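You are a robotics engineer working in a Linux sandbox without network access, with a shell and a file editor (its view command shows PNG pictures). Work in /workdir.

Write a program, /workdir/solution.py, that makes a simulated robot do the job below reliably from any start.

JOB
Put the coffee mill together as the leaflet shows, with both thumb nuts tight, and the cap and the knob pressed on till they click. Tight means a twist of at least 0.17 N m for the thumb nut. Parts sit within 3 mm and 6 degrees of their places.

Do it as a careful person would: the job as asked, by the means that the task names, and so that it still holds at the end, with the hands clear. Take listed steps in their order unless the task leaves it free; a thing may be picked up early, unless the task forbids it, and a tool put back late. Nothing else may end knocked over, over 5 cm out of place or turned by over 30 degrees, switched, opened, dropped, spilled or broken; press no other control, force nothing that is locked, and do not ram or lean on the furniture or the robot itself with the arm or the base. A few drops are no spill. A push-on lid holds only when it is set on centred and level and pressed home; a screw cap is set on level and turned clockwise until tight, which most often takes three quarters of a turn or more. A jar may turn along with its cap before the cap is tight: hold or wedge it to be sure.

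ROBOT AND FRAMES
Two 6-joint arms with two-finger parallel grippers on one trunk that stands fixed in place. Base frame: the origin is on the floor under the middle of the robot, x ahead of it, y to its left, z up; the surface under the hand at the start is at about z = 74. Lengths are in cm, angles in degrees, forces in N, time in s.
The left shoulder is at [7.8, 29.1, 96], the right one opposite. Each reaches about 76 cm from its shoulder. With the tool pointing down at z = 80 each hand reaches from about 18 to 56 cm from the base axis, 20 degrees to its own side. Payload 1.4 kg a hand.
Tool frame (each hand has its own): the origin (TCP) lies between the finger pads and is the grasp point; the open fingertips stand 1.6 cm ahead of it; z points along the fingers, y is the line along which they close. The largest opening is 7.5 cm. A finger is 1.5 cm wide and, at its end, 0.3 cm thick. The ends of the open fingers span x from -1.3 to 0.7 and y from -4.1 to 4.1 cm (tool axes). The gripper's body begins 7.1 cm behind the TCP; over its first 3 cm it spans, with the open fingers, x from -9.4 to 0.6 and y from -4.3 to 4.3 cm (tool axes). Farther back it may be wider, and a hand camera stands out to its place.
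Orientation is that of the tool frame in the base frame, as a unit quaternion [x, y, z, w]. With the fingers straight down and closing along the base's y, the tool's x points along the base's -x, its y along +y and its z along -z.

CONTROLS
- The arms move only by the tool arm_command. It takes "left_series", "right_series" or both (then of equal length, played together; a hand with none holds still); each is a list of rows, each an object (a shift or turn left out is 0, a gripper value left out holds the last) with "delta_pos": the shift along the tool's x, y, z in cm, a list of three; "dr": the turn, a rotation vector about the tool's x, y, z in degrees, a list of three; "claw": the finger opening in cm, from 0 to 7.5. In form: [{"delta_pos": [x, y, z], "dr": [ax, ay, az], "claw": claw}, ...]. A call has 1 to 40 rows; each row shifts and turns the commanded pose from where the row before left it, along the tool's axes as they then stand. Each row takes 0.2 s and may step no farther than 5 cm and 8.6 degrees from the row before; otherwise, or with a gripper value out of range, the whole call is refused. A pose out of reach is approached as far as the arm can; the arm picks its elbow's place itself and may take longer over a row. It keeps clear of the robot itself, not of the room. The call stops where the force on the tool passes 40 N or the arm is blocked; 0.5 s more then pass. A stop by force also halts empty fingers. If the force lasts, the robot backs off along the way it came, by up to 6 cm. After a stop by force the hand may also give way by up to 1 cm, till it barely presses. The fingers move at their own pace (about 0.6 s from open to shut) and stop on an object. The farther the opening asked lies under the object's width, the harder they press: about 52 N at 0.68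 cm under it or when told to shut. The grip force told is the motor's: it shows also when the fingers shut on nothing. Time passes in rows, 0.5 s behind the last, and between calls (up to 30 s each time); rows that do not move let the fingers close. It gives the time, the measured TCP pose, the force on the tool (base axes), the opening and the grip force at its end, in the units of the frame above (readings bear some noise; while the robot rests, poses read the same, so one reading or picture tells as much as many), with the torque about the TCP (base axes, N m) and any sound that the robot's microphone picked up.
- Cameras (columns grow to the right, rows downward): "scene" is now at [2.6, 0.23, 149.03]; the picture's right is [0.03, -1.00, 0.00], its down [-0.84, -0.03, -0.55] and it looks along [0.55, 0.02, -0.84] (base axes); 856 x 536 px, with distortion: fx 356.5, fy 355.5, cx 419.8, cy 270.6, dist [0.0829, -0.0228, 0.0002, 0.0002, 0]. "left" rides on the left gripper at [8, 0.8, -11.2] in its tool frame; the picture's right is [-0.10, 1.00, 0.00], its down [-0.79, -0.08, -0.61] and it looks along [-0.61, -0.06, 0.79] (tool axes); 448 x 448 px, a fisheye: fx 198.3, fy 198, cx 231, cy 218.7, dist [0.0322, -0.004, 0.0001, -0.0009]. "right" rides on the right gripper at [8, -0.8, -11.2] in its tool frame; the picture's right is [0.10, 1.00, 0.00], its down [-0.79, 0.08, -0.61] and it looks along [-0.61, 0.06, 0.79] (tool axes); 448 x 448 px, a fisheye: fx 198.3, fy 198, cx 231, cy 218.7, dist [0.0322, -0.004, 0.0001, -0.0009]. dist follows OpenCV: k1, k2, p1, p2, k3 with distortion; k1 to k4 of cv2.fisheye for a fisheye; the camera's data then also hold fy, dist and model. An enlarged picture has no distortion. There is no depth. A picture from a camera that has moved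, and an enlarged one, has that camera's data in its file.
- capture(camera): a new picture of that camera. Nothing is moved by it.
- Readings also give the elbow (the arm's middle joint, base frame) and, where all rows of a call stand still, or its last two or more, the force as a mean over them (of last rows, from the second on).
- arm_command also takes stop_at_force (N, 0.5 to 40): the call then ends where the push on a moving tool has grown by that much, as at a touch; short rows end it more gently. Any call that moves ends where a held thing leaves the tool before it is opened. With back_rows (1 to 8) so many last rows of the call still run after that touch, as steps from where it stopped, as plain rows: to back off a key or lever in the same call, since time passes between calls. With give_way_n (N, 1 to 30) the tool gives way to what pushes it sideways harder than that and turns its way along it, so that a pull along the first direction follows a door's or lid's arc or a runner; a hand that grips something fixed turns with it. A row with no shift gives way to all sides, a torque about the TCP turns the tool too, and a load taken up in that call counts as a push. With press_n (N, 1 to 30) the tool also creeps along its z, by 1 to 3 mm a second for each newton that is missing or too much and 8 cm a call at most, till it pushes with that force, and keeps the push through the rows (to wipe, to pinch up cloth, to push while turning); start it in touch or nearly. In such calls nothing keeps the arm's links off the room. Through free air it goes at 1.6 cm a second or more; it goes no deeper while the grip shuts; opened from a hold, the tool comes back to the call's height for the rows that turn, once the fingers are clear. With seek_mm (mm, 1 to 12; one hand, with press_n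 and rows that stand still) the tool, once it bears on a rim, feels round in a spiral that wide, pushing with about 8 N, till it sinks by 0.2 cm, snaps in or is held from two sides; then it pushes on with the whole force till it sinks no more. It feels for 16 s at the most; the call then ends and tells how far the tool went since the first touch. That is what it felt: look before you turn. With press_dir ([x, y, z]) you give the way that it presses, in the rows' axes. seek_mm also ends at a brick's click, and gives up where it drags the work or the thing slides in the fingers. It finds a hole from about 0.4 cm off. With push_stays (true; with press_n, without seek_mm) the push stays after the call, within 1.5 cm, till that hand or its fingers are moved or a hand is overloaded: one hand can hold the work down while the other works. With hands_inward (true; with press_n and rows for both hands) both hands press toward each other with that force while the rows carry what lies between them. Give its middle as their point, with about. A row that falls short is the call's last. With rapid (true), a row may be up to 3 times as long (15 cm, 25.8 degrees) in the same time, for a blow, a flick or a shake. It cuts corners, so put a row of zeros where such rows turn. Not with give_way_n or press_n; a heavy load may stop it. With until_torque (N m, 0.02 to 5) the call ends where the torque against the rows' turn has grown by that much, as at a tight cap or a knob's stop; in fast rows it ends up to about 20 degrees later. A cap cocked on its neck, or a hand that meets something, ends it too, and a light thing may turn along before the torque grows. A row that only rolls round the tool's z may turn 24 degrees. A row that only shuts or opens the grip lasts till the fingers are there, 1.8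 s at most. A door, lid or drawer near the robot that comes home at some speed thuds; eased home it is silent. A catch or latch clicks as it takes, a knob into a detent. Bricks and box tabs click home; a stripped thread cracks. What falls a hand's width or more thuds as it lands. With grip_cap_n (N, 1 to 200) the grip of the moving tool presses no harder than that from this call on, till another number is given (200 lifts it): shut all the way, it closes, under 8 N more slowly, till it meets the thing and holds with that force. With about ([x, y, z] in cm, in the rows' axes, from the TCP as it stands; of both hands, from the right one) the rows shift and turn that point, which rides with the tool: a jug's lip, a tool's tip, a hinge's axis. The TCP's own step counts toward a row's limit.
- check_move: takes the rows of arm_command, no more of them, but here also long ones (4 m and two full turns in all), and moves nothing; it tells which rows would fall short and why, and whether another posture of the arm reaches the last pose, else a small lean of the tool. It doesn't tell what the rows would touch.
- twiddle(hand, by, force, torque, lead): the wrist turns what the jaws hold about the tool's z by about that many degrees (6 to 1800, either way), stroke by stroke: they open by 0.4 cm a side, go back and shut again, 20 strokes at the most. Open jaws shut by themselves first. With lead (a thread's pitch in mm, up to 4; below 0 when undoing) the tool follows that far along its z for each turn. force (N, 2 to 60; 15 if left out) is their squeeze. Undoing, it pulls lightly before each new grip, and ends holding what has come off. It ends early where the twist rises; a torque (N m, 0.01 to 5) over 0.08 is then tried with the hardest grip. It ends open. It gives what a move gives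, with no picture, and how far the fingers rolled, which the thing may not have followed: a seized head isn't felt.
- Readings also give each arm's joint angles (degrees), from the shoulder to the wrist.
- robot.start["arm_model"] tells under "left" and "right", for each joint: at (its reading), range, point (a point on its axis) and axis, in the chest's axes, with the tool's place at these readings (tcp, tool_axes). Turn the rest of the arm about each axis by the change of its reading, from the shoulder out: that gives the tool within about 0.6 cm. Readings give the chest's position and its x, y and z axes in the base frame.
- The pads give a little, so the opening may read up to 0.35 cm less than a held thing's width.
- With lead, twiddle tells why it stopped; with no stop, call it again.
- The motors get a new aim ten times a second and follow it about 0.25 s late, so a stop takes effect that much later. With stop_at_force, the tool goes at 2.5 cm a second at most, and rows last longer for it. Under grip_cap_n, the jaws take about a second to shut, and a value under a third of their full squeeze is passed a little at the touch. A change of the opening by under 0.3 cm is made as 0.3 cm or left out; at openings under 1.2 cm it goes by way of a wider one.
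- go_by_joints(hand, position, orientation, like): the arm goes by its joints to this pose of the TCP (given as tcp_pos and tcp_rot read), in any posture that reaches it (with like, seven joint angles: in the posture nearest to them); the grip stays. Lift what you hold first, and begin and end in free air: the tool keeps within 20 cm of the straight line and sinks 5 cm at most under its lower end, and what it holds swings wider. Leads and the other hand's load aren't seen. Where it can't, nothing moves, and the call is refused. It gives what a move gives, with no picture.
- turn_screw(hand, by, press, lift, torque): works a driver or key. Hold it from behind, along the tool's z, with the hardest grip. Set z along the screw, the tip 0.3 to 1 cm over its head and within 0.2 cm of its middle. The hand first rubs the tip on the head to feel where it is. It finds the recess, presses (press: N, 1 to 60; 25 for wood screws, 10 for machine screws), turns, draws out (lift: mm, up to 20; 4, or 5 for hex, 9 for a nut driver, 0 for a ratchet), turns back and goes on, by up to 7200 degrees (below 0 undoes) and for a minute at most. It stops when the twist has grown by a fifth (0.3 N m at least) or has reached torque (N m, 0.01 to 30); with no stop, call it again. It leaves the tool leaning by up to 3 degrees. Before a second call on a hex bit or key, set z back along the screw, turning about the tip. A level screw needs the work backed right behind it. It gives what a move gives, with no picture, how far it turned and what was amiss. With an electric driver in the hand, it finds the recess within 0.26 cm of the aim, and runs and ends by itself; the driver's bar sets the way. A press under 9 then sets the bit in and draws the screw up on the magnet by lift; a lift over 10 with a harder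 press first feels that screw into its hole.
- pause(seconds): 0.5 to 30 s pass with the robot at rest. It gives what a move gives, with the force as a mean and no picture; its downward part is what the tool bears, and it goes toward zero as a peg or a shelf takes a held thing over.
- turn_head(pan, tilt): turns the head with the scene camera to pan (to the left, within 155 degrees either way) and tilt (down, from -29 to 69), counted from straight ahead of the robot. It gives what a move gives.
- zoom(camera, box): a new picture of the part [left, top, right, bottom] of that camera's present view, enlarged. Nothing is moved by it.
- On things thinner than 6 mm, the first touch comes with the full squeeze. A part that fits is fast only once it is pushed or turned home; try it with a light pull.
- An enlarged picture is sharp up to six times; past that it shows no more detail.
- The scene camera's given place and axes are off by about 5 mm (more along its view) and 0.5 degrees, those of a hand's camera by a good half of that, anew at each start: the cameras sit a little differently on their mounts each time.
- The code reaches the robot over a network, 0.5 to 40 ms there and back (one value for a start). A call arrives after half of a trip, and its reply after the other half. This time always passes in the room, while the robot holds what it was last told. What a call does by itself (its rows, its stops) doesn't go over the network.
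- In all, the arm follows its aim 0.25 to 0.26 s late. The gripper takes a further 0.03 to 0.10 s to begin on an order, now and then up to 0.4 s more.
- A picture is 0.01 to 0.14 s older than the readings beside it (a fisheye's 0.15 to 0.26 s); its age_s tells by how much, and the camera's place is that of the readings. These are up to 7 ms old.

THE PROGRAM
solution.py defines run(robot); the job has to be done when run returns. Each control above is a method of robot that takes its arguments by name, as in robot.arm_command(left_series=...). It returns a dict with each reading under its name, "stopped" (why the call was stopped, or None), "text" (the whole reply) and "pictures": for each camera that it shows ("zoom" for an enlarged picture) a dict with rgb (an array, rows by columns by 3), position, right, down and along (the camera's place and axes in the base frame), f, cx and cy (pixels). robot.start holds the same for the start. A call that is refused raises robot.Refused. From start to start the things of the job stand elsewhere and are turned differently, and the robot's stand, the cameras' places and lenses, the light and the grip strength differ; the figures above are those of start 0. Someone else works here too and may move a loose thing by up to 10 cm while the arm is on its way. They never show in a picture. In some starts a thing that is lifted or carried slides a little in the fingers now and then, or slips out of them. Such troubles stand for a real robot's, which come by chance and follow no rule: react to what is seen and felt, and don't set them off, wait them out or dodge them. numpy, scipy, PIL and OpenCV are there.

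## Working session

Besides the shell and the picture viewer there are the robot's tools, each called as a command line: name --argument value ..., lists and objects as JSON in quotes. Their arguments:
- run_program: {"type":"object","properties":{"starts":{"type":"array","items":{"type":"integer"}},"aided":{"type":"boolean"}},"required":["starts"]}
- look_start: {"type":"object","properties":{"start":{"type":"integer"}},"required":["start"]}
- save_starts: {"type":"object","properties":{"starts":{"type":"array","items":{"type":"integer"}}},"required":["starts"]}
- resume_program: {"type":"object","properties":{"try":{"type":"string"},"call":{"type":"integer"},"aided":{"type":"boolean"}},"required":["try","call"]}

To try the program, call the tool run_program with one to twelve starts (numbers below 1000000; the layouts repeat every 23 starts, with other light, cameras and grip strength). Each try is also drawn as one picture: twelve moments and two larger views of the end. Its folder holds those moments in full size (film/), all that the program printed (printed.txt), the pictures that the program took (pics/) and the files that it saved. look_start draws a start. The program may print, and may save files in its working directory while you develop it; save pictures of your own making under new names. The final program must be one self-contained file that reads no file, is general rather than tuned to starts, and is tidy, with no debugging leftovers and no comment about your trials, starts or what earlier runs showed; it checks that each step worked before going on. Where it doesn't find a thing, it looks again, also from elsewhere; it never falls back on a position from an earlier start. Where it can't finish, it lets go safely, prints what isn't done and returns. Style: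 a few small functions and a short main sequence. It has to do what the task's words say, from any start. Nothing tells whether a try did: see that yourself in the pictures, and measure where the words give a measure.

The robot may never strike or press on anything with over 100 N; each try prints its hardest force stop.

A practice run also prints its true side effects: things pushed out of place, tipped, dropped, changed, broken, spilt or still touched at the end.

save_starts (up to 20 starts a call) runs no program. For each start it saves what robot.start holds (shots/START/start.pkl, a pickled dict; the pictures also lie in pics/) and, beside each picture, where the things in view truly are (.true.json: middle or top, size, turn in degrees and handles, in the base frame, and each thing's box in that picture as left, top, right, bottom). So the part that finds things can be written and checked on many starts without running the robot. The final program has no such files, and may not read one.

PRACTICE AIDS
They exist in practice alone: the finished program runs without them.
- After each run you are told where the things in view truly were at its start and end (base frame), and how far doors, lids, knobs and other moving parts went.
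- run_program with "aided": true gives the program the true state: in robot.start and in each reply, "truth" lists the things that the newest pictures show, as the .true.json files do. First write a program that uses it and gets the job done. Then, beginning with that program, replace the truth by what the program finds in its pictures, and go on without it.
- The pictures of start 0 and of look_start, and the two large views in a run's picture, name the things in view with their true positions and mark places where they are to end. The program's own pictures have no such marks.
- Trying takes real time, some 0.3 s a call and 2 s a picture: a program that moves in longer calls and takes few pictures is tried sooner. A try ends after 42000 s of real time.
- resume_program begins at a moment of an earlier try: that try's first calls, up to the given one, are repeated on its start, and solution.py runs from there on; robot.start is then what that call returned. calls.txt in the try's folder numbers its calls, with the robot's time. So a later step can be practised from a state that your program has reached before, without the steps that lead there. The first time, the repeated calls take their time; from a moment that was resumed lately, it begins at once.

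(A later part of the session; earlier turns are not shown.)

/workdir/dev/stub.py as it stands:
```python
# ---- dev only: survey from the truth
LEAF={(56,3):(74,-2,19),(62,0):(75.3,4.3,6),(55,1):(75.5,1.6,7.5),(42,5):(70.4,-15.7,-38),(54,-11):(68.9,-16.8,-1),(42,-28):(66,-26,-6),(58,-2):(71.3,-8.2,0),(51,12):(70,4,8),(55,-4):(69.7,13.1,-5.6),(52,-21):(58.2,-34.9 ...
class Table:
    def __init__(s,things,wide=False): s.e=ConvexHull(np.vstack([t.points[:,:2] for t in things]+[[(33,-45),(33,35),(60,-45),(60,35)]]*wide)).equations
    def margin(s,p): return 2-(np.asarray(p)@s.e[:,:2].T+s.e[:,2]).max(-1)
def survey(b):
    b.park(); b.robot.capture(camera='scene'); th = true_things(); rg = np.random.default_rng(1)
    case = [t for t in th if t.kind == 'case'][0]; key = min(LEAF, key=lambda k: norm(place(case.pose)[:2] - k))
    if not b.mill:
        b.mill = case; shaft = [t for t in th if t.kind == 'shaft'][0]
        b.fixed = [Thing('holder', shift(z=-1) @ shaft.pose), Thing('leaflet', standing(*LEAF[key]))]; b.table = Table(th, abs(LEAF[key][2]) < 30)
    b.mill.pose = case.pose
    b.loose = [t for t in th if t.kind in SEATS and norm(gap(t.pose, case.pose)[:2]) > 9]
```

```bash
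cd /workdir && cat src/i_steps.py src/j_main.py
```

```text
# ---------------------------------------------------------------- looking things over

LARGE = ["drawer", "hopper", "lid"]
SMALL = ["shaft", "crank", "ring", "knob", "nut", "nut", "cap", "spacer"]


def find_mill(bench, view):
    found = find(view, ["case"], known=[bench.mill] * bool(bench.mill))
    if not found:
        raise Trouble("the case is not in sight")
    case, period = found[0], 90
    if not bench.mill or not bench.mill.parts:
        case, period = Thing("case", case.pose), 180
        face_case(case, [Picture(zoom(bench.robot, "scene", view.picture.pose, around(corners(case.shapes), 1.5)))])
    if bench.mill:
        bench.mill.pose = case.pose @ turn(z=period * round((yaw(bench.mill.pose) - yaw(case.pose)) / period))
    else:
        bench.mill, bench.table = case, view.table
    view.hide(bench.mill.shapes)


def survey(bench):
    """Finds the things on the table with the head's camera."""
    bench.park()
    view, again = View(overview(bench.robot, bench.skew), bench.table), bool(bench.mill)
    find_mill(bench, view)
    known, bench.loose = [thing for thing in bench.things if thing not in bench.doubted], []
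    bench.fixed = find(view, ["leaflet"], known=known) + find(view, ["holder"], known=known)
    for holder in bench.fixed:
        shaft = Thing("shaft", shift(z=1) @ holder.pose)
        if holder.kind == "holder" and bench.missing(["shaft"]):
            if locate(shaft.model, shaft.pose, view.picture, [0.1, 0.1, 0.1, 1.5, 1.5, 2], view.hidden).share > LEAST_SHARE:
                bench.loose.append(shaft)
                view.hide(shaft.shapes)
    for kinds in LARGE, SMALL:
        bench.loose += find(view, bench.missing(kinds), again, known, bench.doubted)


def look_around(bench, kinds):
    """Searches for missing parts with the hands' cameras, first where the head cannot see."""
    behind = place(bench.mill.pose)[:2] * (1 + 14 / norm(place(bench.mill.pose)[:2]))
    spots = [(x, y) for x in (22, 38, 54) for y in (-13, 13, -38, 38) if bench.table.margin([x, y]) > -8]
    for side, spot in [*((side, behind) for side in SHOULDER), *((nearer(spot), spot) for spot in spots)]:
        if not bench.missing(kinds):
            return
        arm = bench.use(side)
        bench.travel(arm, viewpoint(side, np.r_[spot, TABLE + 12], 0, -15, 45), claw=7.5)
        view = View(arm.picture(carry(standing(*spot), [(15, 0, 0), (0, 15, 0), (-12, 0, 0), (0, -15, 0)])), bench.table)
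        view.hide(arm.hand() + [shape for thing in bench.things for shape in thing.shapes])
        bench.loose += find(view, bench.missing(LARGE + SMALL), True, doubted=bench.doubted)
    if bench.missing(kinds):
        raise Trouble(f"the {bench.missing(kinds)[0]} is nowhere to be seen")


def learn_arms(bench):
    """Learns the errors of the arms and the head, and where the case has its opening, from three looks with each hand."""
    case, first, pictures = bench.mill, bench.mill.pose, []
    for side in SHOULDER:
        arm = bench.use(side)
        bench.travel(arm, viewpoint(side, top_of(case), 0, 10, 30), claw=7.5)
        arm.find_fingers()
        arm.expect(ON_TABLE)
        for view in (0, 10, 30), (-30, 20, 55), (30, 30, 55):
            bench.view_mill(arm, *view)
            pictures.append(arm.picture(around(corners(case.shapes), 1)))
    face_case(case, pictures)
    skew = shift(*gap(first, case.pose)[:2])
    bench.skew = skew @ bench.skew
    for thing in bench.loose + bench.fixed:
        thing.pose = skew @ thing.pose


# ---------------------------------------------------------------- setting the case where the arms can work on it


def clear_site(bench, site):
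    """Takes away the parts that the case would push along, or that the mill would put out of reach."""
    case, moves = bench.mill, not at_site(bench.mill, site)
    track = [Thing("case", pose) for pose in slide_way(case.pose, site)[::4]]
    for thing in [thing for thing in bench.loose if thing.kind != "shaft"]:
        in_way = moves and swept(case, place(site)[:2], thing) < 1.5
        if (in_way or not pickable(thing, [mill_before(thing.kind, site)])) and pickable(thing, bench.things):
            stop_over(bench, thing, site, track)


def at_site(case, site):
    return norm(gap(case.pose, site) * [1, 1, 0, 0, 0, 0.3]) < 1.2


def set_case(bench):
    """Slides the case to its site, with the fingers spread in its bore."""
    put_back(bench)
    look_around(bench, LARGE + SMALL)
    case, site = bench.mill, choose_site(bench.mill, bench.loose, bench.fixed, bench.table)
    clear_site(bench, site)
    for _ in range(7):
        if at_site(case, site):
            return
        side, grip, way = plan_slide(case, site, bench.points(case))
        arm = bench.use(side)
        reach_for(bench, arm, case, grip, 0.5, 3)
        with arm.leaving(np.array([0, 0, 3])):
            reach_down(arm, case, grip)
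            arm.grip(4.5)
            arm.follow(way @ grip.pose, force=(0, 0, 5))
            arm.play(shaken([arm.posture(way[-1] @ grip.pose, (0, 0, 5))] * 6, 1.5, 0))
            slid = arm.pose @ inv(grip.pose)
            case.pose = standing(*place(slid)[:2], yaw(slid))
            arm.follow([arm.pose])
        arm.expect(ON_TABLE)
        bench.watch_mill(arm)
    raise Trouble("the case does not follow the hand")


# ---------------------------------------------------------------- fitting the parts

SPOTS = np.mgrid[-0.45:0.46:0.03, -0.45:0.46:0.03].reshape(2, -1).T


def feel_for_hole(arm, tool, where, push, twist):
    """Pecks at the likeliest spots, one after the other, till the load sinks in."""
    level, odds, spot = where()[2], np.exp(-0.5 * (norm(SPOTS, axis=1) / 0.13)**2), np.zeros(2)
    for k in range(16):
        for tried in spot, where()[:2]:
            odds *= 1 - 0.5 * np.exp(-0.5 * (norm(SPOTS - tried, axis=1) / 0.08)**2)
        spot, angle = SPOTS[odds.argmax()], twist * (k % 3 - 1) * (k > 2)
        up = arm.posture(tool(*where()[:2], level + 0.5))
        down = [arm.posture(tool(*spot, level + height, angle)) for height in np.linspace(0.35, 0, 8)]
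        pressed = [arm.posture(tool(*spot, level, angle), push * share) for share in (0.3, 0.6, *[1] * 6)]
        arm.play([up, up] + shaken(down, 0.9, 0.5) + shaken(pressed, 0.7, 0))
        if where()[2] < level - 0.25:
            return
    raise Trouble(f"the {arm.load.kind} does not go on")


def slide_home(arm, home, axes, seat):
    """Slides the load down the z of the axes to its home in short steps; where it is held up, it feels for the hole."""
    def tool(x, y, z, twist=0):
        return shift(*axes @ [x, y, z]) @ home @ turn(z=twist) @ inv(arm.load.pose)

    def where():
        return gap(home, arm.pose @ arm.load.pose)[:3] @ axes

    aside = np.zeros(2)
    for _ in range(15):
        aim = max(where()[2] - min(0.55 + seat.way / 4, 2), -0.15)
        arm.ease(tool(*aside, aim))
        if where()[2] > aim + 0.55:
            feel_for_hole(arm, tool, where, -2 * axes[:, 2], seat.twist)
            aside = where()[:2]
        elif aim < 0:
            return
    raise Trouble(f"the {arm.load.kind} does not go home")


def check_seated(bench, arm, part, tilting=0.5):
    """Looks whether a part sits on the mill where it should, and gives its pose there."""
    for _ in range(3):
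        rest = Thing("case", bench.mill.pose, [other for other in bench.mill.parts if other is not part])
        thing = Thing(part.kind, rest.pose @ part.pose)
        seen = arm.see(thing, [0.1, 0.1, 0.1, tilting, tilting, 2], rest.shapes + arm.hand(), corners(thing.shapes)).pose
        sight = place(seen) - place(arm.pose @ arm.mount)
        aside = norm(np.cross(gap(thing.pose, seen)[:3], sight / norm(sight)))
        if aside < (0.55 if part.kind == "drawer" else 0.35) and tilt(inv(thing.pose) @ seen) < 10:
            return inv(rest.pose) @ seen
        bench.watch_mill(arm)
    raise Trouble(f"the {part.kind} does not sit right")


def look_for(bench, part):
    """Searches for a part that the head does not see: first on its seat, then all over the table."""
    for side in SHOULDER:
        with contextlib.suppress(Trouble):
            arm = bench.use(side)
            arm.expect(ON_TABLE)
            bench.view_mill(arm)
            check_seated(bench, arm, part)
            return bench.mill.parts.append(part)
    look_around(bench, [part.kind] * (bench.mill.count(part.kind) + 1))


def put_on(bench, arm):
    """Fits the load to the mill."""
    mill, part, seat = bench.mill, Thing(arm.load.kind, arm.errand), SEATS[arm.load.kind]

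    def tool(distance):
        return seat.before(distance) @ part.pose @ inv(arm.load.pose)

    bench.approach(arm, tool(seat.way + 2.5))
    arm.settle(mill.pose @ tool(seat.way + 1), 0.2)
    arm.see_load(mill.shapes)
    bench.watch_mill(arm)
    if part.kind == "knob":
        crank = mill.part("crank")
        seen = check_seated(bench, arm, crank, 2)
        part.pose, crank.pose = seen @ inv(crank.pose) @ part.pose, seen
    arm.settle(mill.pose @ tool(seat.way + 0.3))
    axes = (mill.pose @ seat.axes)[:3, :3]
    with arm.leaving(1.5 * axes[:, 2]):
        slide_home(arm, mill.pose @ part.pose, axes, seat)
        if part.kind == "hopper":  # its play on the studs is taken up so that the shaft leans away from the crank
            arm.ease(mill.pose @ shift(-0.3) @ tool(0))
        arm.let_go()
    part.pose = shift(z=-seat.drop) @ part.pose
    seen = check_seated(bench, arm, part, 3 if part.kind == "crank" else 0.5)
    mill.parts.append(Thing(part.kind, seen) if part.kind == "crank" else part)


def fit(bench, kind):
    """Brings a loose part to its seat, by a stop on the table if one arm cannot do that in one grip."""
    mill, count = bench.mill, bench.mill.count(kind) + 1
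    for arm in bench.arms.values():
        if arm.load and arm.errand is not None:
            return put_on(bench, arm)
    put_back(bench)
    base = mill.part("crank") if kind == "knob" else seated(SEATS[kind].base)
    ways = ways_in(kind, base.pose, open_places(mill, kind))
    for least in ENOUGH, 2, 2, 2:
        if bench.missing([kind] * count):
            look_for(bench, Thing(kind, shift(z=-SEATS[kind].drop) @ ways[0, 0]))
        if mill.count(kind) == count:
            return
        things = [thing for thing in bench.loose if thing.kind == kind]
        for thing in things:
            plan = plan_carry(thing, mill.pose @ ways, bench.points(thing), least)
            if plan:
                side, grip, k = plan
                pick_up(bench, bench.use(side), thing, grip, ways[k, 0])
                return put_on(bench, bench.arms[side])
        if kind == "shaft" and not lying(things[0]):
            set_case(bench)
        else:
            stop_over(bench, things[0], mill.pose)
    raise Trouble(f"no arm can bring the {kind} to its place")


# ---------------------------------------------------------------- making the parts fast

TIGHT = 0.4  # N m as read, with the wrist's friction in it
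WIND_UP = 0.025  # N m for each degree that the hand turns on at a tight nut
NUT_HOME, PITCH = 10.06, 0.1


def screw_down(arm, nut, stroke, length):
    """Whole strokes while the nut is still high on its stud; then short turns, with a reading of the twist after each."""
    angle, twists = 0, [0]
    arm.grip(0)
    while twists[-1] < TIGHT and sum(twist > 0.68 * TIGHT for twist in twists[-12:]) < 6:
        if angle >= length:
            arm.follow([stroke(angle)])
            arm.follow([stroke(max(back, 0)) for back in np.arange(angle, -16, -8)], claw=3.3)
            arm.grip(0)
            angle = 0
        to_go = (nut.pose[2, 3] - NUT_HOME) / PITCH * 360
        if not 1.9 < arm.width < 2.6 or to_go < -2500:
            raise Trouble("the nut does not follow the fingers")
        step = min(length - angle, max(to_go - 450, (TIGHT - max(*twists[-2:], 0.08)) / WIND_UP, 3))
        reply = arm.follow([stroke(on) for on in np.linspace(angle, angle + step, int(step / 8) + 2)[1:]], force=(0, 0, -4))
        twists.append(reply[arm.side + "_wrist_torque"][2])
        angle, nut.pose = angle + step, shift(z=-PITCH * step / 360) @ nut.pose
    arm.follow([arm.pose])


def tighten(bench):
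    """Screws the last nut down."""
    def stroke(angle):
        return mill.pose @ stud @ turn(z=-angle) @ STROKES[lean, first]

    mill, nut = bench.mill, bench.mill.part("nut")
    stud = turn(z=bearing(place(nut.pose)) - 45) @ shift(5, 5, NUT_HOME + 0.05)
    lengths = np.array([stroke_lengths(side, mill.pose @ stud) for side in SHOULDER])
    (side, lean, first), length = np.unravel_index(lengths.argmax(), lengths.shape), lengths.max()
    if length < 20:
        raise Trouble("no arm gets at the nut")
    arm, up = bench.use(list(SHOULDER)[side]), shift(z=2.2)
    bench.approach(arm, inv(mill.pose) @ up @ stroke(length / 2), claw=3.3)
    for angles in np.arange(length / 2, length, 8), np.arange(length, 0, -8):
        arm.follow([up @ stroke(angle) for angle in angles])
        bench.watch_mill(arm)
    arm.settle(up @ stroke(0), 0.15)
    with arm.leaving(np.array([0, 0, 1])):
        arm.ease(stroke(0))
        screw_down(arm, nut, stroke, length)
    nut.pose = shift(*place(nut.pose)[:2], NUT_HOME)
    arm.expect(ON_TABLE)
    bench.watch_mill(arm)
    check_seated(bench, arm, nut)


def press_cap(bench):
    """Presses on top of the cap with the shut fingers, harder and harder till it snaps."""
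    mill, top = bench.mill, corners(bench.mill.part("cap").shapes)[:, 2].max()
    ways = np.array([[hand_pose((0, 0, top + height), heading, lean) @ shift(-0.626) for height in (-0.1, 0.4, 2)]
                     for heading in ROUND for lean in (20, 28, 35, 41)])
    arm, (touch, close, above) = choose_way(bench, ways, 0.3)
    bench.approach(arm, above, claw=0.25)
    arm.settle(mill.pose @ above, 0.2)
    bench.watch_mill(arm)
    arm.settle(mill.pose @ close)
    arm.heard.clear()
    with arm.leaving(np.array([0, 0, 2.5])):
        arm.ease(mill.pose @ touch)
        start = arm.pose
        for force in range(3, 37, 3):
            arm.follow([start] * 2, force=(0, 0, -force))
            if arm.heard & CLICKS:
                return
    raise Trouble("the cap did not click")


CLICKS = {"snap", "click"}


def choose_way(bench, ways, width):
    """The arm for, and the best of, some ways that are given in the mill's frame."""
    choice = best_way(bench.mill.pose @ ways, width, bench.points(bench.mill), 1)
    if not choice:
        raise Trouble("no arm gets at the mill")
    return bench.use(choice[0]), ways[choice[1]]


def press_knob(bench):
    """Pinches the knob and the crank together; a push from above would lever the cap off."""
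    mill, crank = bench.mill, bench.mill.part("crank")
    level = seated("crank").pose @ turn(z=yaw(crank.pose))
    arm, (pinch, before) = choose_way(bench, level @ PINCHES, 7)
    bench.approach(arm, before, claw=7.2)
    arm.settle(mill.pose @ before, 0.15)
    arm.heard.clear()
    with arm.leaving(-arm.pose[:3, 2]):
        arm.ease(mill.pose @ pinch)
        for force in 6, 12, 18, 25, 35, 50:
            arm.grip(0, force)
            if arm.heard & CLICKS:
                break
        if abs(arm.width - 4.25) > 0.3:
            raise Trouble("the knob did not go home")
        if abs(yaw(crank.pose)) > 1.5:
            arm.move(mill.pose @ turn(z=-yaw(crank.pose)) @ pinch, 0.2)
        arm.grip(7.2)


def shut_drawer(bench):
    """Pushes the drawer home by its knob."""
    mill, drawer = bench.mill, bench.mill.part("drawer")
    arm, (shut, before) = choose_way(bench, PUSHES, 0.4)
    bench.approach(arm, before, claw=0.4)
    arm.settle(mill.pose @ before, 0.15)
    with arm.leaving(carry(turn(z=yaw(mill.pose)), (0, -0.5, 0.3))):
        arm.ease(mill.pose @ shift(y=0.5) @ shut)
        arm.play(shaken([arm.posture(arm.pose, 4 * mill.pose[:3, 1])] * 8, 0.8, 0))
        drawer.pose = shift(0, SHUT, drawer.pose[2, 3])
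    bench.approach(arm, shift(z=9) @ before, claw=6)
    check_seated(bench, arm, drawer)


# ---------------------------------------------------------------- the job

STEPS = [
    ("looking the case over", learn_arms), ("setting the case within reach", set_case),
    ("the shaft", fit, "shaft"), ("the ring burr", fit, "ring"), ("the hopper", fit, "hopper"),
    ("the first nut", fit, "nut"), ("tightening it", tighten), ("the second nut", fit, "nut"), ("tightening it", tighten),
    ("the lid", fit, "lid"), ("the spacer", fit, "spacer"), ("the crank", fit, "crank"),
    ("the cap", fit, "cap"), ("pressing it on", press_cap), ("the knob", fit, "knob"), ("pressing it on", press_knob),
    ("the drawer", fit, "drawer"), ("shutting it", shut_drawer),
]


def attempt(bench, step, *details):
    """Does a step; after trouble it empties the hands, looks at the table anew and tries again."""
    for again in range(4):
        try:
            if again > 1:
                put_back(bench)
            if again or not bench.mill:
                survey(bench)
            step(bench, *details)
            return True
        except Trouble as trouble:
            print("Trouble:", trouble)
    return False


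def run(robot):
    bench = Bench(robot)
    for k, (_, *step) in enumerate(STEPS):
        if not attempt(bench, *step):
            print("Not done:", ", ".join(name for name, *_ in STEPS[k:]))
            break
    for last in put_back, Bench.park:
        with contextlib.suppress(Trouble):
            last(bench)
```

```bash
cd /workdir && cat dev/mk.py && cat dev/debug.py && cat dev/ed.py && ls runs | tail -8
```

```text
"""mk.py [final] [stub] [stop=K] [resume=RUN:K] [extra=file]: builds solution.py"""
import sys, glob, pickle, base64, zlib
o = dict((a.split('=') + [1])[:2] for a in sys.argv[1:])
s = ''.join(open(f).read() for f in sorted(glob.glob('/workdir/src/[a-z]_*.py')))
if 'final' not in o:
    if 'stub' in o: s += '\n' + open('/workdir/dev/stub.py').read()
    s += '\n' + open('/workdir/dev/debug.py').read() + f"\nSTOP = {o.get('stop', 99)}\nRESUME = None\nSKIP = [{o.get('skip', '')}]\n"
    if 'resume' in o:
        run, k = o['resume'].split(':'); st = pickle.load(open(glob.glob(f'/workdir/runs/{run}*')[0] + '/states.pkl', 'rb'))[int(k)]
        s += f"RESUME = {k}, pickle.loads(zlib.decompress(base64.b64decode({base64.b64encode(zlib.compress(pickle.dumps(st)))!r})))\n"; print('resume at call', st['call'])
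    if 'extra' in o: s += open(o['extra']).read()
open('/workdir/solution.py', 'w').write(s); compile(s, 'solution', 'exec')
# ---- dev only: logging wrappers
import pickle, time, traceback, base64, sys, zlib
np.set_printoptions(suppress=True, precision=2, linewidth=250, floatmode='fixed')
LOG = []
def say(*a):
    LOG.append(f'[{REC.ncalls()} {REC.t:.0f}s] ' + ' '.join(str(x) for x in a))
class Rec:
    def __init__(s, robot):
        s.robot, s.start, s.Refused, s.log, s.npic, s.truth, s.t, s.base = robot, robot.start, robot.Refused, [], 0, {}, 0, 0
        s.keep('start', {}, robot.start)
    def keep(s, name, kw, r):
        e = {k: v for k, v in r.items() if k != 'pictures'}; s.t = r.get('t', s.t)
        e['pictures'] = {c: {k: v for k, v in p.items() if k != 'rgb'} for c, p in r['pictures'].items()}
        if name != 'start':
            for p in e['pictures'].values():
                p['index'] = s.npic; s.npic += 1
        if r['pictures']: s.last = r.get('truth', [])
        s.log.append((name, kw, e))
        skip = ('t: ', 'tcp_', 'contact_force', 'wrist_torque', 'grip_width', 'grip_force', 'joint angles', 'elbow', 'chest', 'head pan', 'joints allow', 'mean force', 'stops so far')
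        if name in ('arm_command', 'go_by_joints'):
            for l in r['text'].split('\n'):
                if l and not any(k in l[:26] for k in skip): say('  >>', l[:170])
    def __getattr__(s, name):
        def call(**kw):
            r = getattr(s.robot, name)(**kw); s.keep(name, kw, r); return r
        return call
    def note(s, what, **kw): s.log.append(('note', dict(what=what, **kw), {'pictures': {}}))
    def ncalls(s): return s.base + sum(1 for e in s.log if e[0] not in ('note', 'start'))
def true_things():
    out = []
    for t in REC.last:
        n = t['name'].split()[-1].replace('burr', 'ring')
        if n not in MODEL or n == 'leaflet': continue
        T = shift(*t['centre'][:2], t['foot_top_z'][0]) @ turn(z=t['yaw'])
        th = Thing(n, T @ shift(-4.2) if n == 'crank' else T @ turn(z=45) if n == 'hopper' else T); th.tilt = t.get('tilt'); out.append(th)
    return out
def plain(t): return (t.kind, t.pose.copy(), [plain(p) for p in t.parts])
def unplain(t): return Thing(t[0], t[1], [unplain(p) for p in t[2]])
def wrap_fn(name, before=None, after=None, owner=None):
    f = getattr(owner, name) if owner else globals()[name]
    def g(*a, **k):
        if before: before(*a, **k)
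        r = f(*a, **k)
        if after: after(r, *a, **k)
        return r
    setattr(owner, name, g) if owner else globals().__setitem__(name, g)
LAST = {}
wrap_fn('refine', after=lambda r, model, pose, pictures, spread, others=(), *a, **k: LAST.update(fit=r, pic=pictures[0], others=others, model=model))
def show():
    pic, fit = LAST['pic'], LAST['fit']; im = (255 * (pic.rgb / 255.)**0.7).astype(np.uint8).copy()
    for u in pic.trace(LAST['model'], fit.pose, LAST['others'], 6)[0]: cv2.circle(im, tuple(np.round(u * 16).astype(int)), 9, (0, 255, 0), -1, cv2.LINE_AA, 4)
    cv2.imwrite(f'v{REC.ncalls():04d}.jpg', im[::-1, ::-1, ::-1], [cv2.IMWRITE_JPEG_QUALITY, 90])
_see = Arm.see
def see(arm, thing, spread, *a, **k):
    try: return _see(arm, thing, spread, *a, **k)
    finally:
        fit = LAST['fit']; show(); who = sys._getframe(1).f_code.co_name
        REC.note('see', side=arm.side, who=who, thing=plain(thing), fit=fit.pose, share=fit.share, cam=LAST['pic'].pose, tool=arm.pose, width=arm.width, load=arm.load and plain(arm.load), things=[plain(t) for t in BENCH.things], spread=np.array(spread), errors=ERRORS[arm.side].copy(), q=arm.angles.copy())
        say(f'  {who} {arm.side[0]} {thing.kind} {fit.share:.2f}', gap(thing.pose, fit.pose), ERRORS[arm.side].round(1).tolist() if who == 'watch' else '')
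Arm.see = see
wrap_fn('find_fingers', after=lambda r, a: (show(), say('fingers', a.side, round(LAST['fit'].share, 2), place(a.mount))), owner=Arm)
wrap_fn('ease', after=lambda r, a, goal: say('    ease', sys._getframe(2).f_code.co_name, gap(goal, a.pose)), owner=Arm)
wrap_fn('grip', after=lambda r, a, *w: say('    grip', w, a.width), owner=Arm)
wrap_fn('pick_up', before=lambda b, a, t, g, *x: say('pick', a.side, t.kind, place(t.pose), 'lean', round(180 - tilt(t.pose @ g.pose)), 'w', g.width, 'q', joints(a.side, t.pose @ g.pose).round()))
wrap_fn('put_down', before=lambda b, a, s: say('put down', place(s), round(yaw(s))))
wrap_fn('choose_site', after=lambda r, *a: say('site', place(r), round(yaw(r))))
wrap_fn('feel_for_hole', before=lambda a, tool, where, *x: say('  FEEL at', where()), after=lambda r, a, tool, where, *x: say('  found at', where()))
wrap_fn('follow', after=lambda r, a, p, **k: sys._getframe(2).f_code.co_name in ('screw_down', 'wrench', 'press_cap') and 'claw' not in k and say('    follow', len(p), gap(p[-1], a.pose), r[a.side + '_wrist_torque'][2], r[a.side + '_contact_force'], a.width), owner=Arm)
wrap_fn('screw_down', after=lambda r, a, nut, s, l: say('  screwed', l, round(nut.pose[2, 3], 3)))
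def tell_truth(*a):
    th = true_things(); case = [t for t in th if t.kind == 'case']
    if case: say('  TRUE case', gap(BENCH.mill.pose, case[0].pose)[[0, 1, 2, 5]], *[f'{t.kind}{place(inv(case[0].pose) @ t.pose).round(1).tolist()}y{yaw(inv(case[0].pose) @ t.pose):.0f}t{t.tilt}' for t in th if t.kind != 'case' and (t.tilt or norm(gap(t.pose, case[0].pose)[:2]) < 9.5)])
wrap_fn('check_seated', after=tell_truth)
wrap_fn('overview', after=lambda r, *a: LAST.update(overview=r))
def surveyed(r, bench):
    if 'overview' not in LAST: return
    p = LAST['overview']; im = p.rgb.copy(); REC.note('overview', pose=p.pose, things=[plain(t) for t in bench.things], call=REC.ncalls()); cv2.imwrite(f'o{REC.ncalls():04d}.png', im[..., ::-1])
    for u in p.pixels(outline([s for t in bench.things for s in t.shapes], place(p.pose), .3)[0]): cv2.circle(im, tuple(u.astype(int)), 0, (0, 255, 0), -1)
    cv2.imwrite(f's{REC.ncalls():04d}.jpg', im[..., ::-1])
    say('SURVEY', *[f'{t.kind}({t.pose[0, 3]:.1f},{t.pose[1, 3]:.1f}' + (f' LYING {bearing(t.pose[:, 2]):.0f})' if lying(t) else f',{yaw(t.pose):.0f})' if t.kind in TURNS else ')') for t in bench.things], 'missing', bench.missing(LARGE + SMALL))
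wrap_fn('survey', after=surveyed)
wrap_fn('learn_arms', after=lambda r, b: (say('skew', place(b.skew)), tell_truth()))
def state(bench):
    return dict(call=REC.ncalls(), errors=dict(ERRORS), bench={k: v for k, v in vars(bench).items() if k not in ('robot', 'arms', 'mill', 'loose', 'fixed', 'table', 'doubted')}, mill=plain(bench.mill), loose=[plain(t) for t in bench.loose], fixed=[plain(t) for t in bench.fixed], table=vars(bench.table),
                arms={s: {k: v for k, v in vars(a).items() if k not in ('robot', 'reply', 'load')} for s, a in bench.arms.items()},
                lens={c: {k: (v if k != 'rgb' else v.shape) for k, v in p.items()} for c, p in REC.start['pictures'].items()})
_attempt, _run, _print, COUNT = attempt, run, print, [0]
def print(*a): say('PRINT', *a); _print(f'[{REC.ncalls()} step {COUNT[0] - 1}]', *a)
def attempt(bench, *step):
    global BENCH
    BENCH = bench; k = COUNT[0]; COUNT[0] += 1
    if RESUME and k < RESUME[0] or k > STOP or k in SKIP: return True
    if RESUME and k == RESUME[0]:
        st = RESUME[1]; ERRORS.update(st['errors']); vars(bench).update(st['bench']); bench.mill, bench.loose, bench.fixed = unplain(st['mill']), [*map(unplain, st['loose'])], [*map(unplain, st['fixed'])]
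        bench.table = Table.__new__(Table); vars(bench.table).update(st['table'])
        for s, a in bench.arms.items(): vars(a).update(st['arms'][s])
    say('STEP', k, STEPS[k][0])
    if bench.mill: STATES[k] = state(bench)
    return _attempt(bench, *step)
STATES = {}
def run(robot):
    global REC
    REC = Rec(robot); t0 = time.time()
    if RESUME:
        REC.base = RESUME[1]['call']; REC.start['pictures'] = {c: dict(p, rgb=np.zeros(p['rgb'], np.uint8)) for c, p in RESUME[1]['lens'].items()}
    try: _run(REC)
    except Exception: print(traceback.format_exc()[-900:])
    finally:
        pickle.dump(REC.log, open('log.pkl', 'wb')); pickle.dump(STATES, open('states.pkl', 'wb')); open('log.txt', 'w').write('\n'.join(LOG) + '\n')
        _print('real', round(time.time() - t0), 'cpu', round(time.process_time()), 'pics', REC.npic, 'feels', sum('FEEL' in l for l in LOG))
def sub(f,a,b):
    import glob
    f=glob.glob(f'/workdir/src/{f}*.py')[0] if '/' not in f else f
    s=open(f).read(); assert s.count(a)==1,(f,a,s.count(a)); open(f,'w').write(s.replace(a,b))
def redef(f,start,end,new):
    import glob
    f=glob.glob(f'/workdir/src/{f}*.py')[0] if '/' not in f else f
    s=open(f).read(); a=s.index(start); b=s.index(end,a+1) if end else len(s); open(f,'w').write(s[:a]+new+s[b:])
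034_start8
035_start5
036_start25
036_start27
036_start28
036_start29
036_start35
036_start9
```

```bash
cd /workdir && cat src/c_parts.py src/g_find.py
```

```text
# ---------------------------------------------------------------- the parts, each standing on z = 0

DECK = 9.7
STUD = [(0, DECK), (0.285, DECK), (0.285, 11.36), (0.22, 11.5), (0, 11.5)]
MODEL = {
    "case": box((-6.6, 6.6), (-6.6, 6.6), (8.57, DECK)) + box((-6.77, 6.77), (-6.77, 6.77), (0.4, 1.13))
    + box((-5.8, 5.8), (-5.8, 5.8), (5.28, 8.57)) + box((-5.8, -2.9), (-5.8, 5.8), (1.13, 5.28))
    + box((2.9, 5.8), (-5.8, 5.8), (1.13, 5.28)) + box((-5.7, 5.7), (4.2, 5.8), (1.13, 5.28))
    + box((-2.5, 2.5), (-5.81, -5.5), (6.07, 7.67)) + turned([(2.35, DECK), (0, DECK + 0.01)])
    + turned(STUD, [2], 5, 5) + turned(STUD, [2], -5, -5),
    "holder": box((-3, 3), (-3, 3), (0, 2)),
    "shaft": turned([(0, 0), (0.3, 0), (0.3, 1), (0.8, 1), (0.8, 2.6), (1.3, 2.6), (1.3, 3.05), (0.55, 5.13),
                     (0.445, 5.13), (0.445, 11.2), (0, 11.2)], [6]) + box((-0.29, 0.29), (-0.29, 0.29), (11.2, 12.45))
    + turned([(0, 12.45), (0.245, 12.45), (0.245, 13.3), (0.16, 13.4), (0, 13.4)], [2]),
    "ring": turned([(1.635, 0), (1.92, 0), (2.016, 0.12), (2.016, 2.8), (1.635, 2.8), (1.2, 1.4)], [0, 1, 5]),
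    "hopper": turned([(1.6, 0), (2.5, 0), (2.5, 1.25), (3.593, 2.99), (3.593, 4.6), (3.287, 4.6), (3.287, 2.99),
                      (1.6, 1.25)], [0, 2, 3, 6, 7])
    + turned([(0.484, 3), (0.947, 3), (0.947, 4), (0.484, 4)], [0, 1])
    + box((2.3, 8.167), (-1.09, 1.09), (0, 0.36)) + turned([(0.378, 0.36), (0, 0.37)], x=7.08)
    + box((-8.167, -2.3), (-1.09, 1.09), (0, 0.36)) + turned([(0.378, 0.36), (0, 0.37)], x=-7.08),
    "nut": turned([(0.326, 0), (0.73, 0), (0.73, 0.41), (1.209, 0.41), (1.209, 1.39), (0.326, 1.39)], [0]),
    "lid": turned([(0.505, 0), (2.9, 0), (2.9, 0.28), (3.504, 0.28), (3.504, 0.706), (1.198, 0.706), (1.198, 1.71),
                   (0.505, 1.71)], [0]),
    "spacer": turned([(0.479, 0), (0.896, 0), (0.896, 1.02), (0.479, 1.02)], [0]),
    "crank": box((-0.887, 0.887), (-0.887, 0.887), (0, 1.136)) + box((-0.344, 0.344), (-0.344, 0.344), (0.8, 1.138))
    + box((0.7, 7.4), (-0.576, 0.576), (0.04, 0.713))
    + turned([(0, 0), (1.087, 0), (1.087, 0.88), (0.29, 0.88), (0.29, 1.98), (0.21, 2.08), (0, 2.08)], [4], x=8.21),
    "cap": turned([(0, 0), (0.785, 0), (0.785, 1.096), (0.71, 1.452), (0.333, 1.772), (0, 1.772)], [3, 4]),
    "knob": turned([(0, 0), (0.775, 0), (0.993, 0.873), (1.446, 1.955), (1.446, 2.829), (0.897, 3.436), (0, 3.436)], [2, 3]),
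    "drawer": box((-2.745, 2.745), (-3.9, 6.06), (0, 3.6)) + box((-2.415, 2.415), (-3.34, 5.73), (3.3, 3.602))
    + box((-3.145, 3.145), (-4.28, -3.67), (0.06, 4.29)) + posed(tube(0, 0.87, 5.2, 6.06), shift(z=2.08) @ turn(x=90)),
    "leaflet": posed(box((0, 0.1), (-21, 21), (0, 29.7)), turn(y=33)),
}
SURFACE = {kind: surface(model, 1.5 if kind == "leaflet" else 0.6) for kind, model in MODEL.items()}
LYING = {kind: shift(z=-carry(turn(y=angle), corners(MODEL[kind]))[:, 2].min()) @ turn(y=angle)
         for kind, angle in {"shaft": 96, "ring": 90, "nut": 90, "spacer": 90, "cap": 90, "knob": 71}.items()}


@dataclass(eq=False)
class Thing:
    """A part at a pose, with the parts that are mounted on it; their poses are in its frame."""
    kind: str
    pose: np.ndarray
    parts: list = field(default_factory=list)

    @property
    def model(self):
        return MODEL[self.kind] + [shape for part in self.parts for shape in part.shapes]

    @property
    def shapes(self):
        return posed(self.model, self.pose)

    @property
    def points(self):
        return carry(self.pose, np.vstack([SURFACE[self.kind], *(part.points for part in self.parts)]))

    def count(self, kind):
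        return sum(part.kind == kind for part in self.parts)

    def part(self, kind):
        return [part for part in self.parts if part.kind == kind][-1]


def lying(thing):
    return tilt(thing.pose) > 45


def points_of(things, *left_out):
    return np.vstack([np.zeros((0, 3))] + [thing.points for thing in things if thing not in left_out])


FINGER = [(1.6, -0.557, 0.626, 0, 0.291), (-1.014, -2.636, 0.624, 0.048, 0.739), (-6, -7.5, 0.696, 0.401, 2.744)]
PALM = box((-9.4, 0.6), (-4.3, 4.3), (-10.1, -6.5))
GRIPPER = (box((-9.4, 0.7), (-4.5, 4.5), (-10.1, -6.2)) + box((-8.4, -0.4), (-4, 4), (-22, -10.1))
           + box((0, 10.3), (-2.2, 2.2), (-13.7, -10)))
FOREARM_SHAPE, WRIST_SHAPE = box((-4, 4), (-4, 4), (0, FOREARM + 3)), box((-4, 4), (-4, 4), (0, WRIST_LINK + 3))


def fingers(width):
    """The fingers in the tool's frame, from their cross-sections: z, x from, x to, y from, y to."""
    return [(Block([(x, side * (width / 2 + y), cut[0]) for cut in cuts for x in cut[1:3] for y in cut[3:]]), np.eye(4))
            for side in (1, -1) for cuts in zip(FINGER, FINGER[1:])]


# ---------------------------------------------------------------- finding things on the table


def overview(robot, skew):
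    """One large picture of the table, put together from six enlarged ones of the head's camera."""
    robot.turn_head(pan=0, tilt=58)
    pose = camera_pose(robot.capture(camera="scene")["pictures"]["scene"])
    whole = {"rgb": np.zeros((840, 2020, 3), np.uint8), "f": 1000, "cx": 1010, "cy": 430}
    for x, y in itertools.product((-0.66, 0.66, 0), (-0.21, 0.19)):
        tile = zoom(robot, "scene", pose, carry(pose, [[x, y - 0.235, 1], [x, y + 0.235, 1]]))
        warp = lens_matrix(whole) @ (inv(pose) @ camera_pose(tile))[:3, :3] @ inv(lens_matrix(tile))
        cv2.warpPerspective(tile["rgb"], warp, (2020, 840), whole["rgb"], borderMode=cv2.BORDER_TRANSPARENT)
    return Picture(whole, skew @ pose)


def lens_matrix(data):
    return np.array([[data["f"], 0, data["cx"]], [0, data["f"], data["cy"]], [0, 0, 1]])


def silhouette(picture, shapes, low=(0, 0), size=None):
    """The pixels that the shapes cover, in the whole picture or in a part of it."""
    canvas = np.zeros((picture.size if size is None else size)[::-1], np.uint8)
    for shape, pose in shapes:
        for piece in shape.pieces:
            pixels = 8 * (picture.pixels(carry(pose, piece)) - low)
            cv2.fillConvexPoly(canvas, cv2.convexHull(pixels.astype(np.int32)), 1, shift=3)
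    return canvas


def disc(radius):
    return cv2.getStructuringElement(cv2.MORPH_ELLIPSE, (2 * radius + 1,) * 2)


def opened(mask, radius):
    return cv2.morphologyEx(np.uint8(mask), cv2.MORPH_OPEN, disc(radius))


def closed(mask, radius):
    return cv2.morphologyEx(np.uint8(mask), cv2.MORPH_CLOSE, disc(radius))


class Table:
    """The table's top: the smallest rectangle around some points on it."""

    def __init__(self, points):
        self.sides = ConvexHull(cv2.boxPoints(cv2.minAreaRect(np.float32(points)))).equations

    def margin(self, spots):
        return -(np.asarray(spots) @ self.sides[:, :2].T + self.sides[:, 2]).max(-1)


TINTS = {"case": (0.53, 0.3, -0.7), "lid": (0.56, 0.35, -0.8), "drawer": (0.3, 0.36, -0.45), "holder": (0.22, 0.35, -0.2),
         "knob": (0.22, 0.35, 0), "hopper": (0.36, 0.78, -0.85), "nut": (0.37, 0.82, -0.9), "cap": (0.3, 0.7, -0.75),
         "ring": (0.02, 0, -1.1), "crank": (0.02, 0, -1.35), "shaft": (0.04, 0, -0.7), "spacer": (0.06, 0.1, -0.4),
         "leaflet": (0, 0, 0.3)}  # against the table, as logarithms: red over green, green over blue, and brightness
FOUND = 0.48  # the least rating
TURNS = {"case": range(0, 90, 8), "holder": range(0, 90, 10), "hopper": range(0, 180, 8), "crank": range(0, 360, 8),
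         "drawer": range(0, 360, 10), "leaflet": range(-70, 71, 10)}


class View:
    """A picture of the table, with masks of the coloured things, the grey things and the print on it."""

    def __init__(self, picture, table=None):
        self.picture, self.hidden = picture, []
        self.tints = np.log(picture.smooth + 5) @ np.float32([[1, 0, 1 / 3], [-1, 1, 1 / 3], [0, -1, 1 / 3]])
        spots = picture.on_level(np.moveaxis(np.indices(picture.size[::-1])[::-1], 0, -1), TABLE)[..., :2]
        ahead, warmth, light = (np.abs(spots - [48, 0]) < [22, 40]).all(-1), self.tints[..., :2].sum(-1), self.tints[..., 2]
        plain = (steps(light, 0.8) < 0.018) & (steps(warmth, 2) < 0.012)
        warmth -= np.median(warmth[ahead & plain & (warmth < 0.6)])
        regions = cv2.connectedComponents(opened(plain & (np.abs(cv2.blur(warmth, (7, 7))) < 0.11), 5))[1]
        sizes = np.bincount(regions[ahead], minlength=2)[1:]
        self.table = table or Table(spots[np.isin(regions, 1 + np.flatnonzero(sizes >= 0.15 * sizes.max()))])
        self.open = np.float32(self.table.margin(spots[::4, ::4]) > -1.5).repeat(4, 0).repeat(4, 1) * (spots[..., 0] > 20)
        dark, coloured = cv2.morphologyEx(light, cv2.MORPH_CLOSE, np.ones((70, 70))) - light > 0.9, warmth > 0.42
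        grey = closed(dark | (steps(light, 0.8) > 0.04), 4) & ~coloured
        self.masks = {kind: coloured if tint[0] > 0.1 else grey for kind, tint in TINTS.items()}
        self.masks["leaflet"] = opened(closed((steps(light, 0.8) > 0.025) | coloured, 30) * self.open, 50)

    def marks(self, kind):
        """For each pixel: 1 if it may show such a thing, -1 if not, and 0 if it is hidden or off the table."""
        return np.where(self.masks[kind], self.open, -self.open)

    def hide(self, shapes):
        self.open *= 1 - cv2.dilate(silhouette(self.picture, shapes), disc(3))
        self.hidden += shapes

    def stencil(self, thing):
        """Where a thing's box begins in the picture, the pixels of it that the thing covers, and a band around them."""
        pixels = self.picture.pixels(corners(thing.shapes)).clip(-200, self.picture.size + 50)
        low, high = np.array([pixels.min(0) - 12, pixels.max(0) + 12], int)
        away = cv2.distanceTransform(1 - silhouette(self.picture, thing.shapes, low, high - low), cv2.DIST_L2, 3)
        return low, away == 0, (away > 2) & (away < 11)

    def match(self, thing, marks, reach):
        """Shifts a thing within a reach (pixels) to where its shape suits the marks best, and gives the score."""
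        low, inside, band = self.stencil(thing)
        weights = np.float32(inside - band * min(1.0, inside.sum() / (band.sum() + 1)))
        scores = cv2.matchTemplate(cut(marks, low - reach, np.add(inside.shape[::-1], 2 * reach)), weights, cv2.TM_CCORR)
        middle = corners(thing.shapes).mean(0)
        moved = self.picture.on_level(self.picture.pixels(middle) + cv2.minMaxLoc(scores)[3] - reach, middle[2])
        thing.pose = shift(*moved - middle) @ thing.pose
        return scores.max() / min(inside.sum() + 1, 30000)

    def rate(self, thing):
        """Fits a thing to the edges, and tells how well (up to 1) its edges, its shape and its colour agree."""
        marks = self.marks(thing.kind)
        self.match(thing, marks, 10)
        spread = [1, 1, 0.1, 1, 1, 3] if thing.kind == "leaflet" else [0.3, 0.3, 0.02, 0.1, 0.1, 5]
        fit = locate(thing.model, thing.pose, self.picture, spread, self.hidden)
        thing.pose = fit.pose
        low, inside, band = self.stencil(thing)
        tints, shown, marks = (cut(image, low, inside.shape[::-1]) for image in (self.tints, self.open, marks))
        own, beside = inside & (shown > 0), band & (marks < 0)
        if own.sum() <= 0.3 * inside.sum() or not beside.any():
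            return 0
        off = np.median(tints[own], axis=0) - np.median(tints[beside], axis=0) - TINTS[thing.kind]
        shape = (marks[inside].mean() - marks[band].mean()) / 2 * (inside.sum() / own.sum())**0.5
        return (fit.share + shape) / 2 - np.sum((off * [1.6, 0.8, 0.25])**2)

    def candidates(self, kind, rest):
        """Rated things of a kind, at rest in one way, from the patches of marks that look most like that."""
        def good_turns(spot, size=(0, 0)):
            things = [Thing(kind, standing(*spot[:2], angle) @ rest) for angle in turns]
            reach = np.maximum(size, max(self.stencil(things[0])[1].shape)) // 2
            return leading([(self.match(thing, marks, reach), thing) for thing in things], 0.2)

        marks, found = self.marks(kind), []
        own = corners(posed(MODEL[kind], rest))
        middle, turns = (own.min(0) + own.max(0)) / 2, ROUND if tilt(rest) else TURNS.get(kind, [0])
        rest = shift(*-middle[:2]) @ rest
        for left, top, width, height, area in cv2.connectedComponentsWithStats(opened(marks > 0, 2))[2][1:]:
            spot = self.picture.on_level([left + width / 2, top + height / 2], TABLE + middle[2])
            if area > 0.15 * self.stencil(Thing(kind, standing(*spot[:2]) @ rest))[1].sum():
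                found.append(good_turns(spot, [width, height])[0])
        things = [thing for _, rough in leading(found, 0.6)[:4] for _, thing in good_turns(place(rough.pose @ inv(rest)))]
        return [(self.rate(thing), thing) for thing in things]


def leading(scored, within):
    """Those pairs of a score and a thing that come within so much of the best, the best first."""
    scored = sorted(scored, key=lambda pair: -pair[0])
    return [pair for pair in scored if pair[0] > scored[0][0] - within]


def cut(image, low, size):
    return cv2.warpAffine(image, np.c_[np.eye(2), -low], tuple(size))


def steps(image, blur):
    """How steeply an image changes at its sharp edges; soft shadows count for little."""
    steep = np.hypot(*np.gradient(cv2.GaussianBlur(image, (0, 0), blur)))
    return cv2.morphologyEx(steep, cv2.MORPH_TOPHAT, disc(int(3 + 2 * blur)))


def alike(thing, other):
    change = gap(thing.pose, other.pose)
    return thing.kind == other.kind and norm(change[:3]) < 1.2 and norm(change[3:]) < 45


def find(view, kinds, fallen=False, known=(), doubted=()):
    """The best-rated things of these kinds in a view, which then hides them. Known things stay unless better ones show."""
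    rests = [(kind, np.eye(4)) for kind in sorted(set(kinds) - {"shaft"})]
    rests += [(kind, LYING[kind]) for kind in LYING if fallen and kind in kinds]
    rated = [(score - 0.03 * lying(thing) - 0.12 * sum(alike(thing, other) for other in doubted), thing)
             for rest in rests for score, thing in view.candidates(*rest)]
    found, kinds = [], list(kinds)
    for score, thing in leading(rated + [(FOUND + 0.12, thing) for thing in known], 1):
        if score > FOUND and thing.kind in kinds and all(KDTree(other.points).query(thing.points)[0].mean() > 1.2 for other in found):
            found.append(thing)
            kinds.remove(thing.kind)
            view.hide(thing.shapes)
    return found


def face_case(case, pictures):
    """Gives the case the quarter turn with which its edges and its yellow name plate suit the pictures best."""
    def support(angle, picture):
        fit = locate(case.model, case.pose @ turn(z=angle), picture, [0.5, 0.5, 0.5, 0.5, 0.5, 2])
        points = carry(fit.pose, [(x, -5.82, z) for x in np.linspace(-2, 2, 9) for z in (6.4, 5.6)])
        pixels = picture.pixels(points).astype(int)
        if len(in_sight(points, place(picture.pose), posed(case.model, fit.pose))) < len(points) or (pixels % picture.size != pixels).any():
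            return fit.count * (fit.share - 0.4)
        plate, wood = np.median((np.log(picture.smooth[pixels[:, 1], pixels[:, 0]] + 5) @ [-1, 2, -1]).reshape(-1, 2), axis=0)
        return fit.count * (fit.share - 0.4 + np.clip(plate - wood - 0.35, -0.1, 0.3))

    case.pose = case.pose @ turn(z=max(ROUND[::6], key=lambda angle: sum(support(angle, picture) for picture in pictures)))
```

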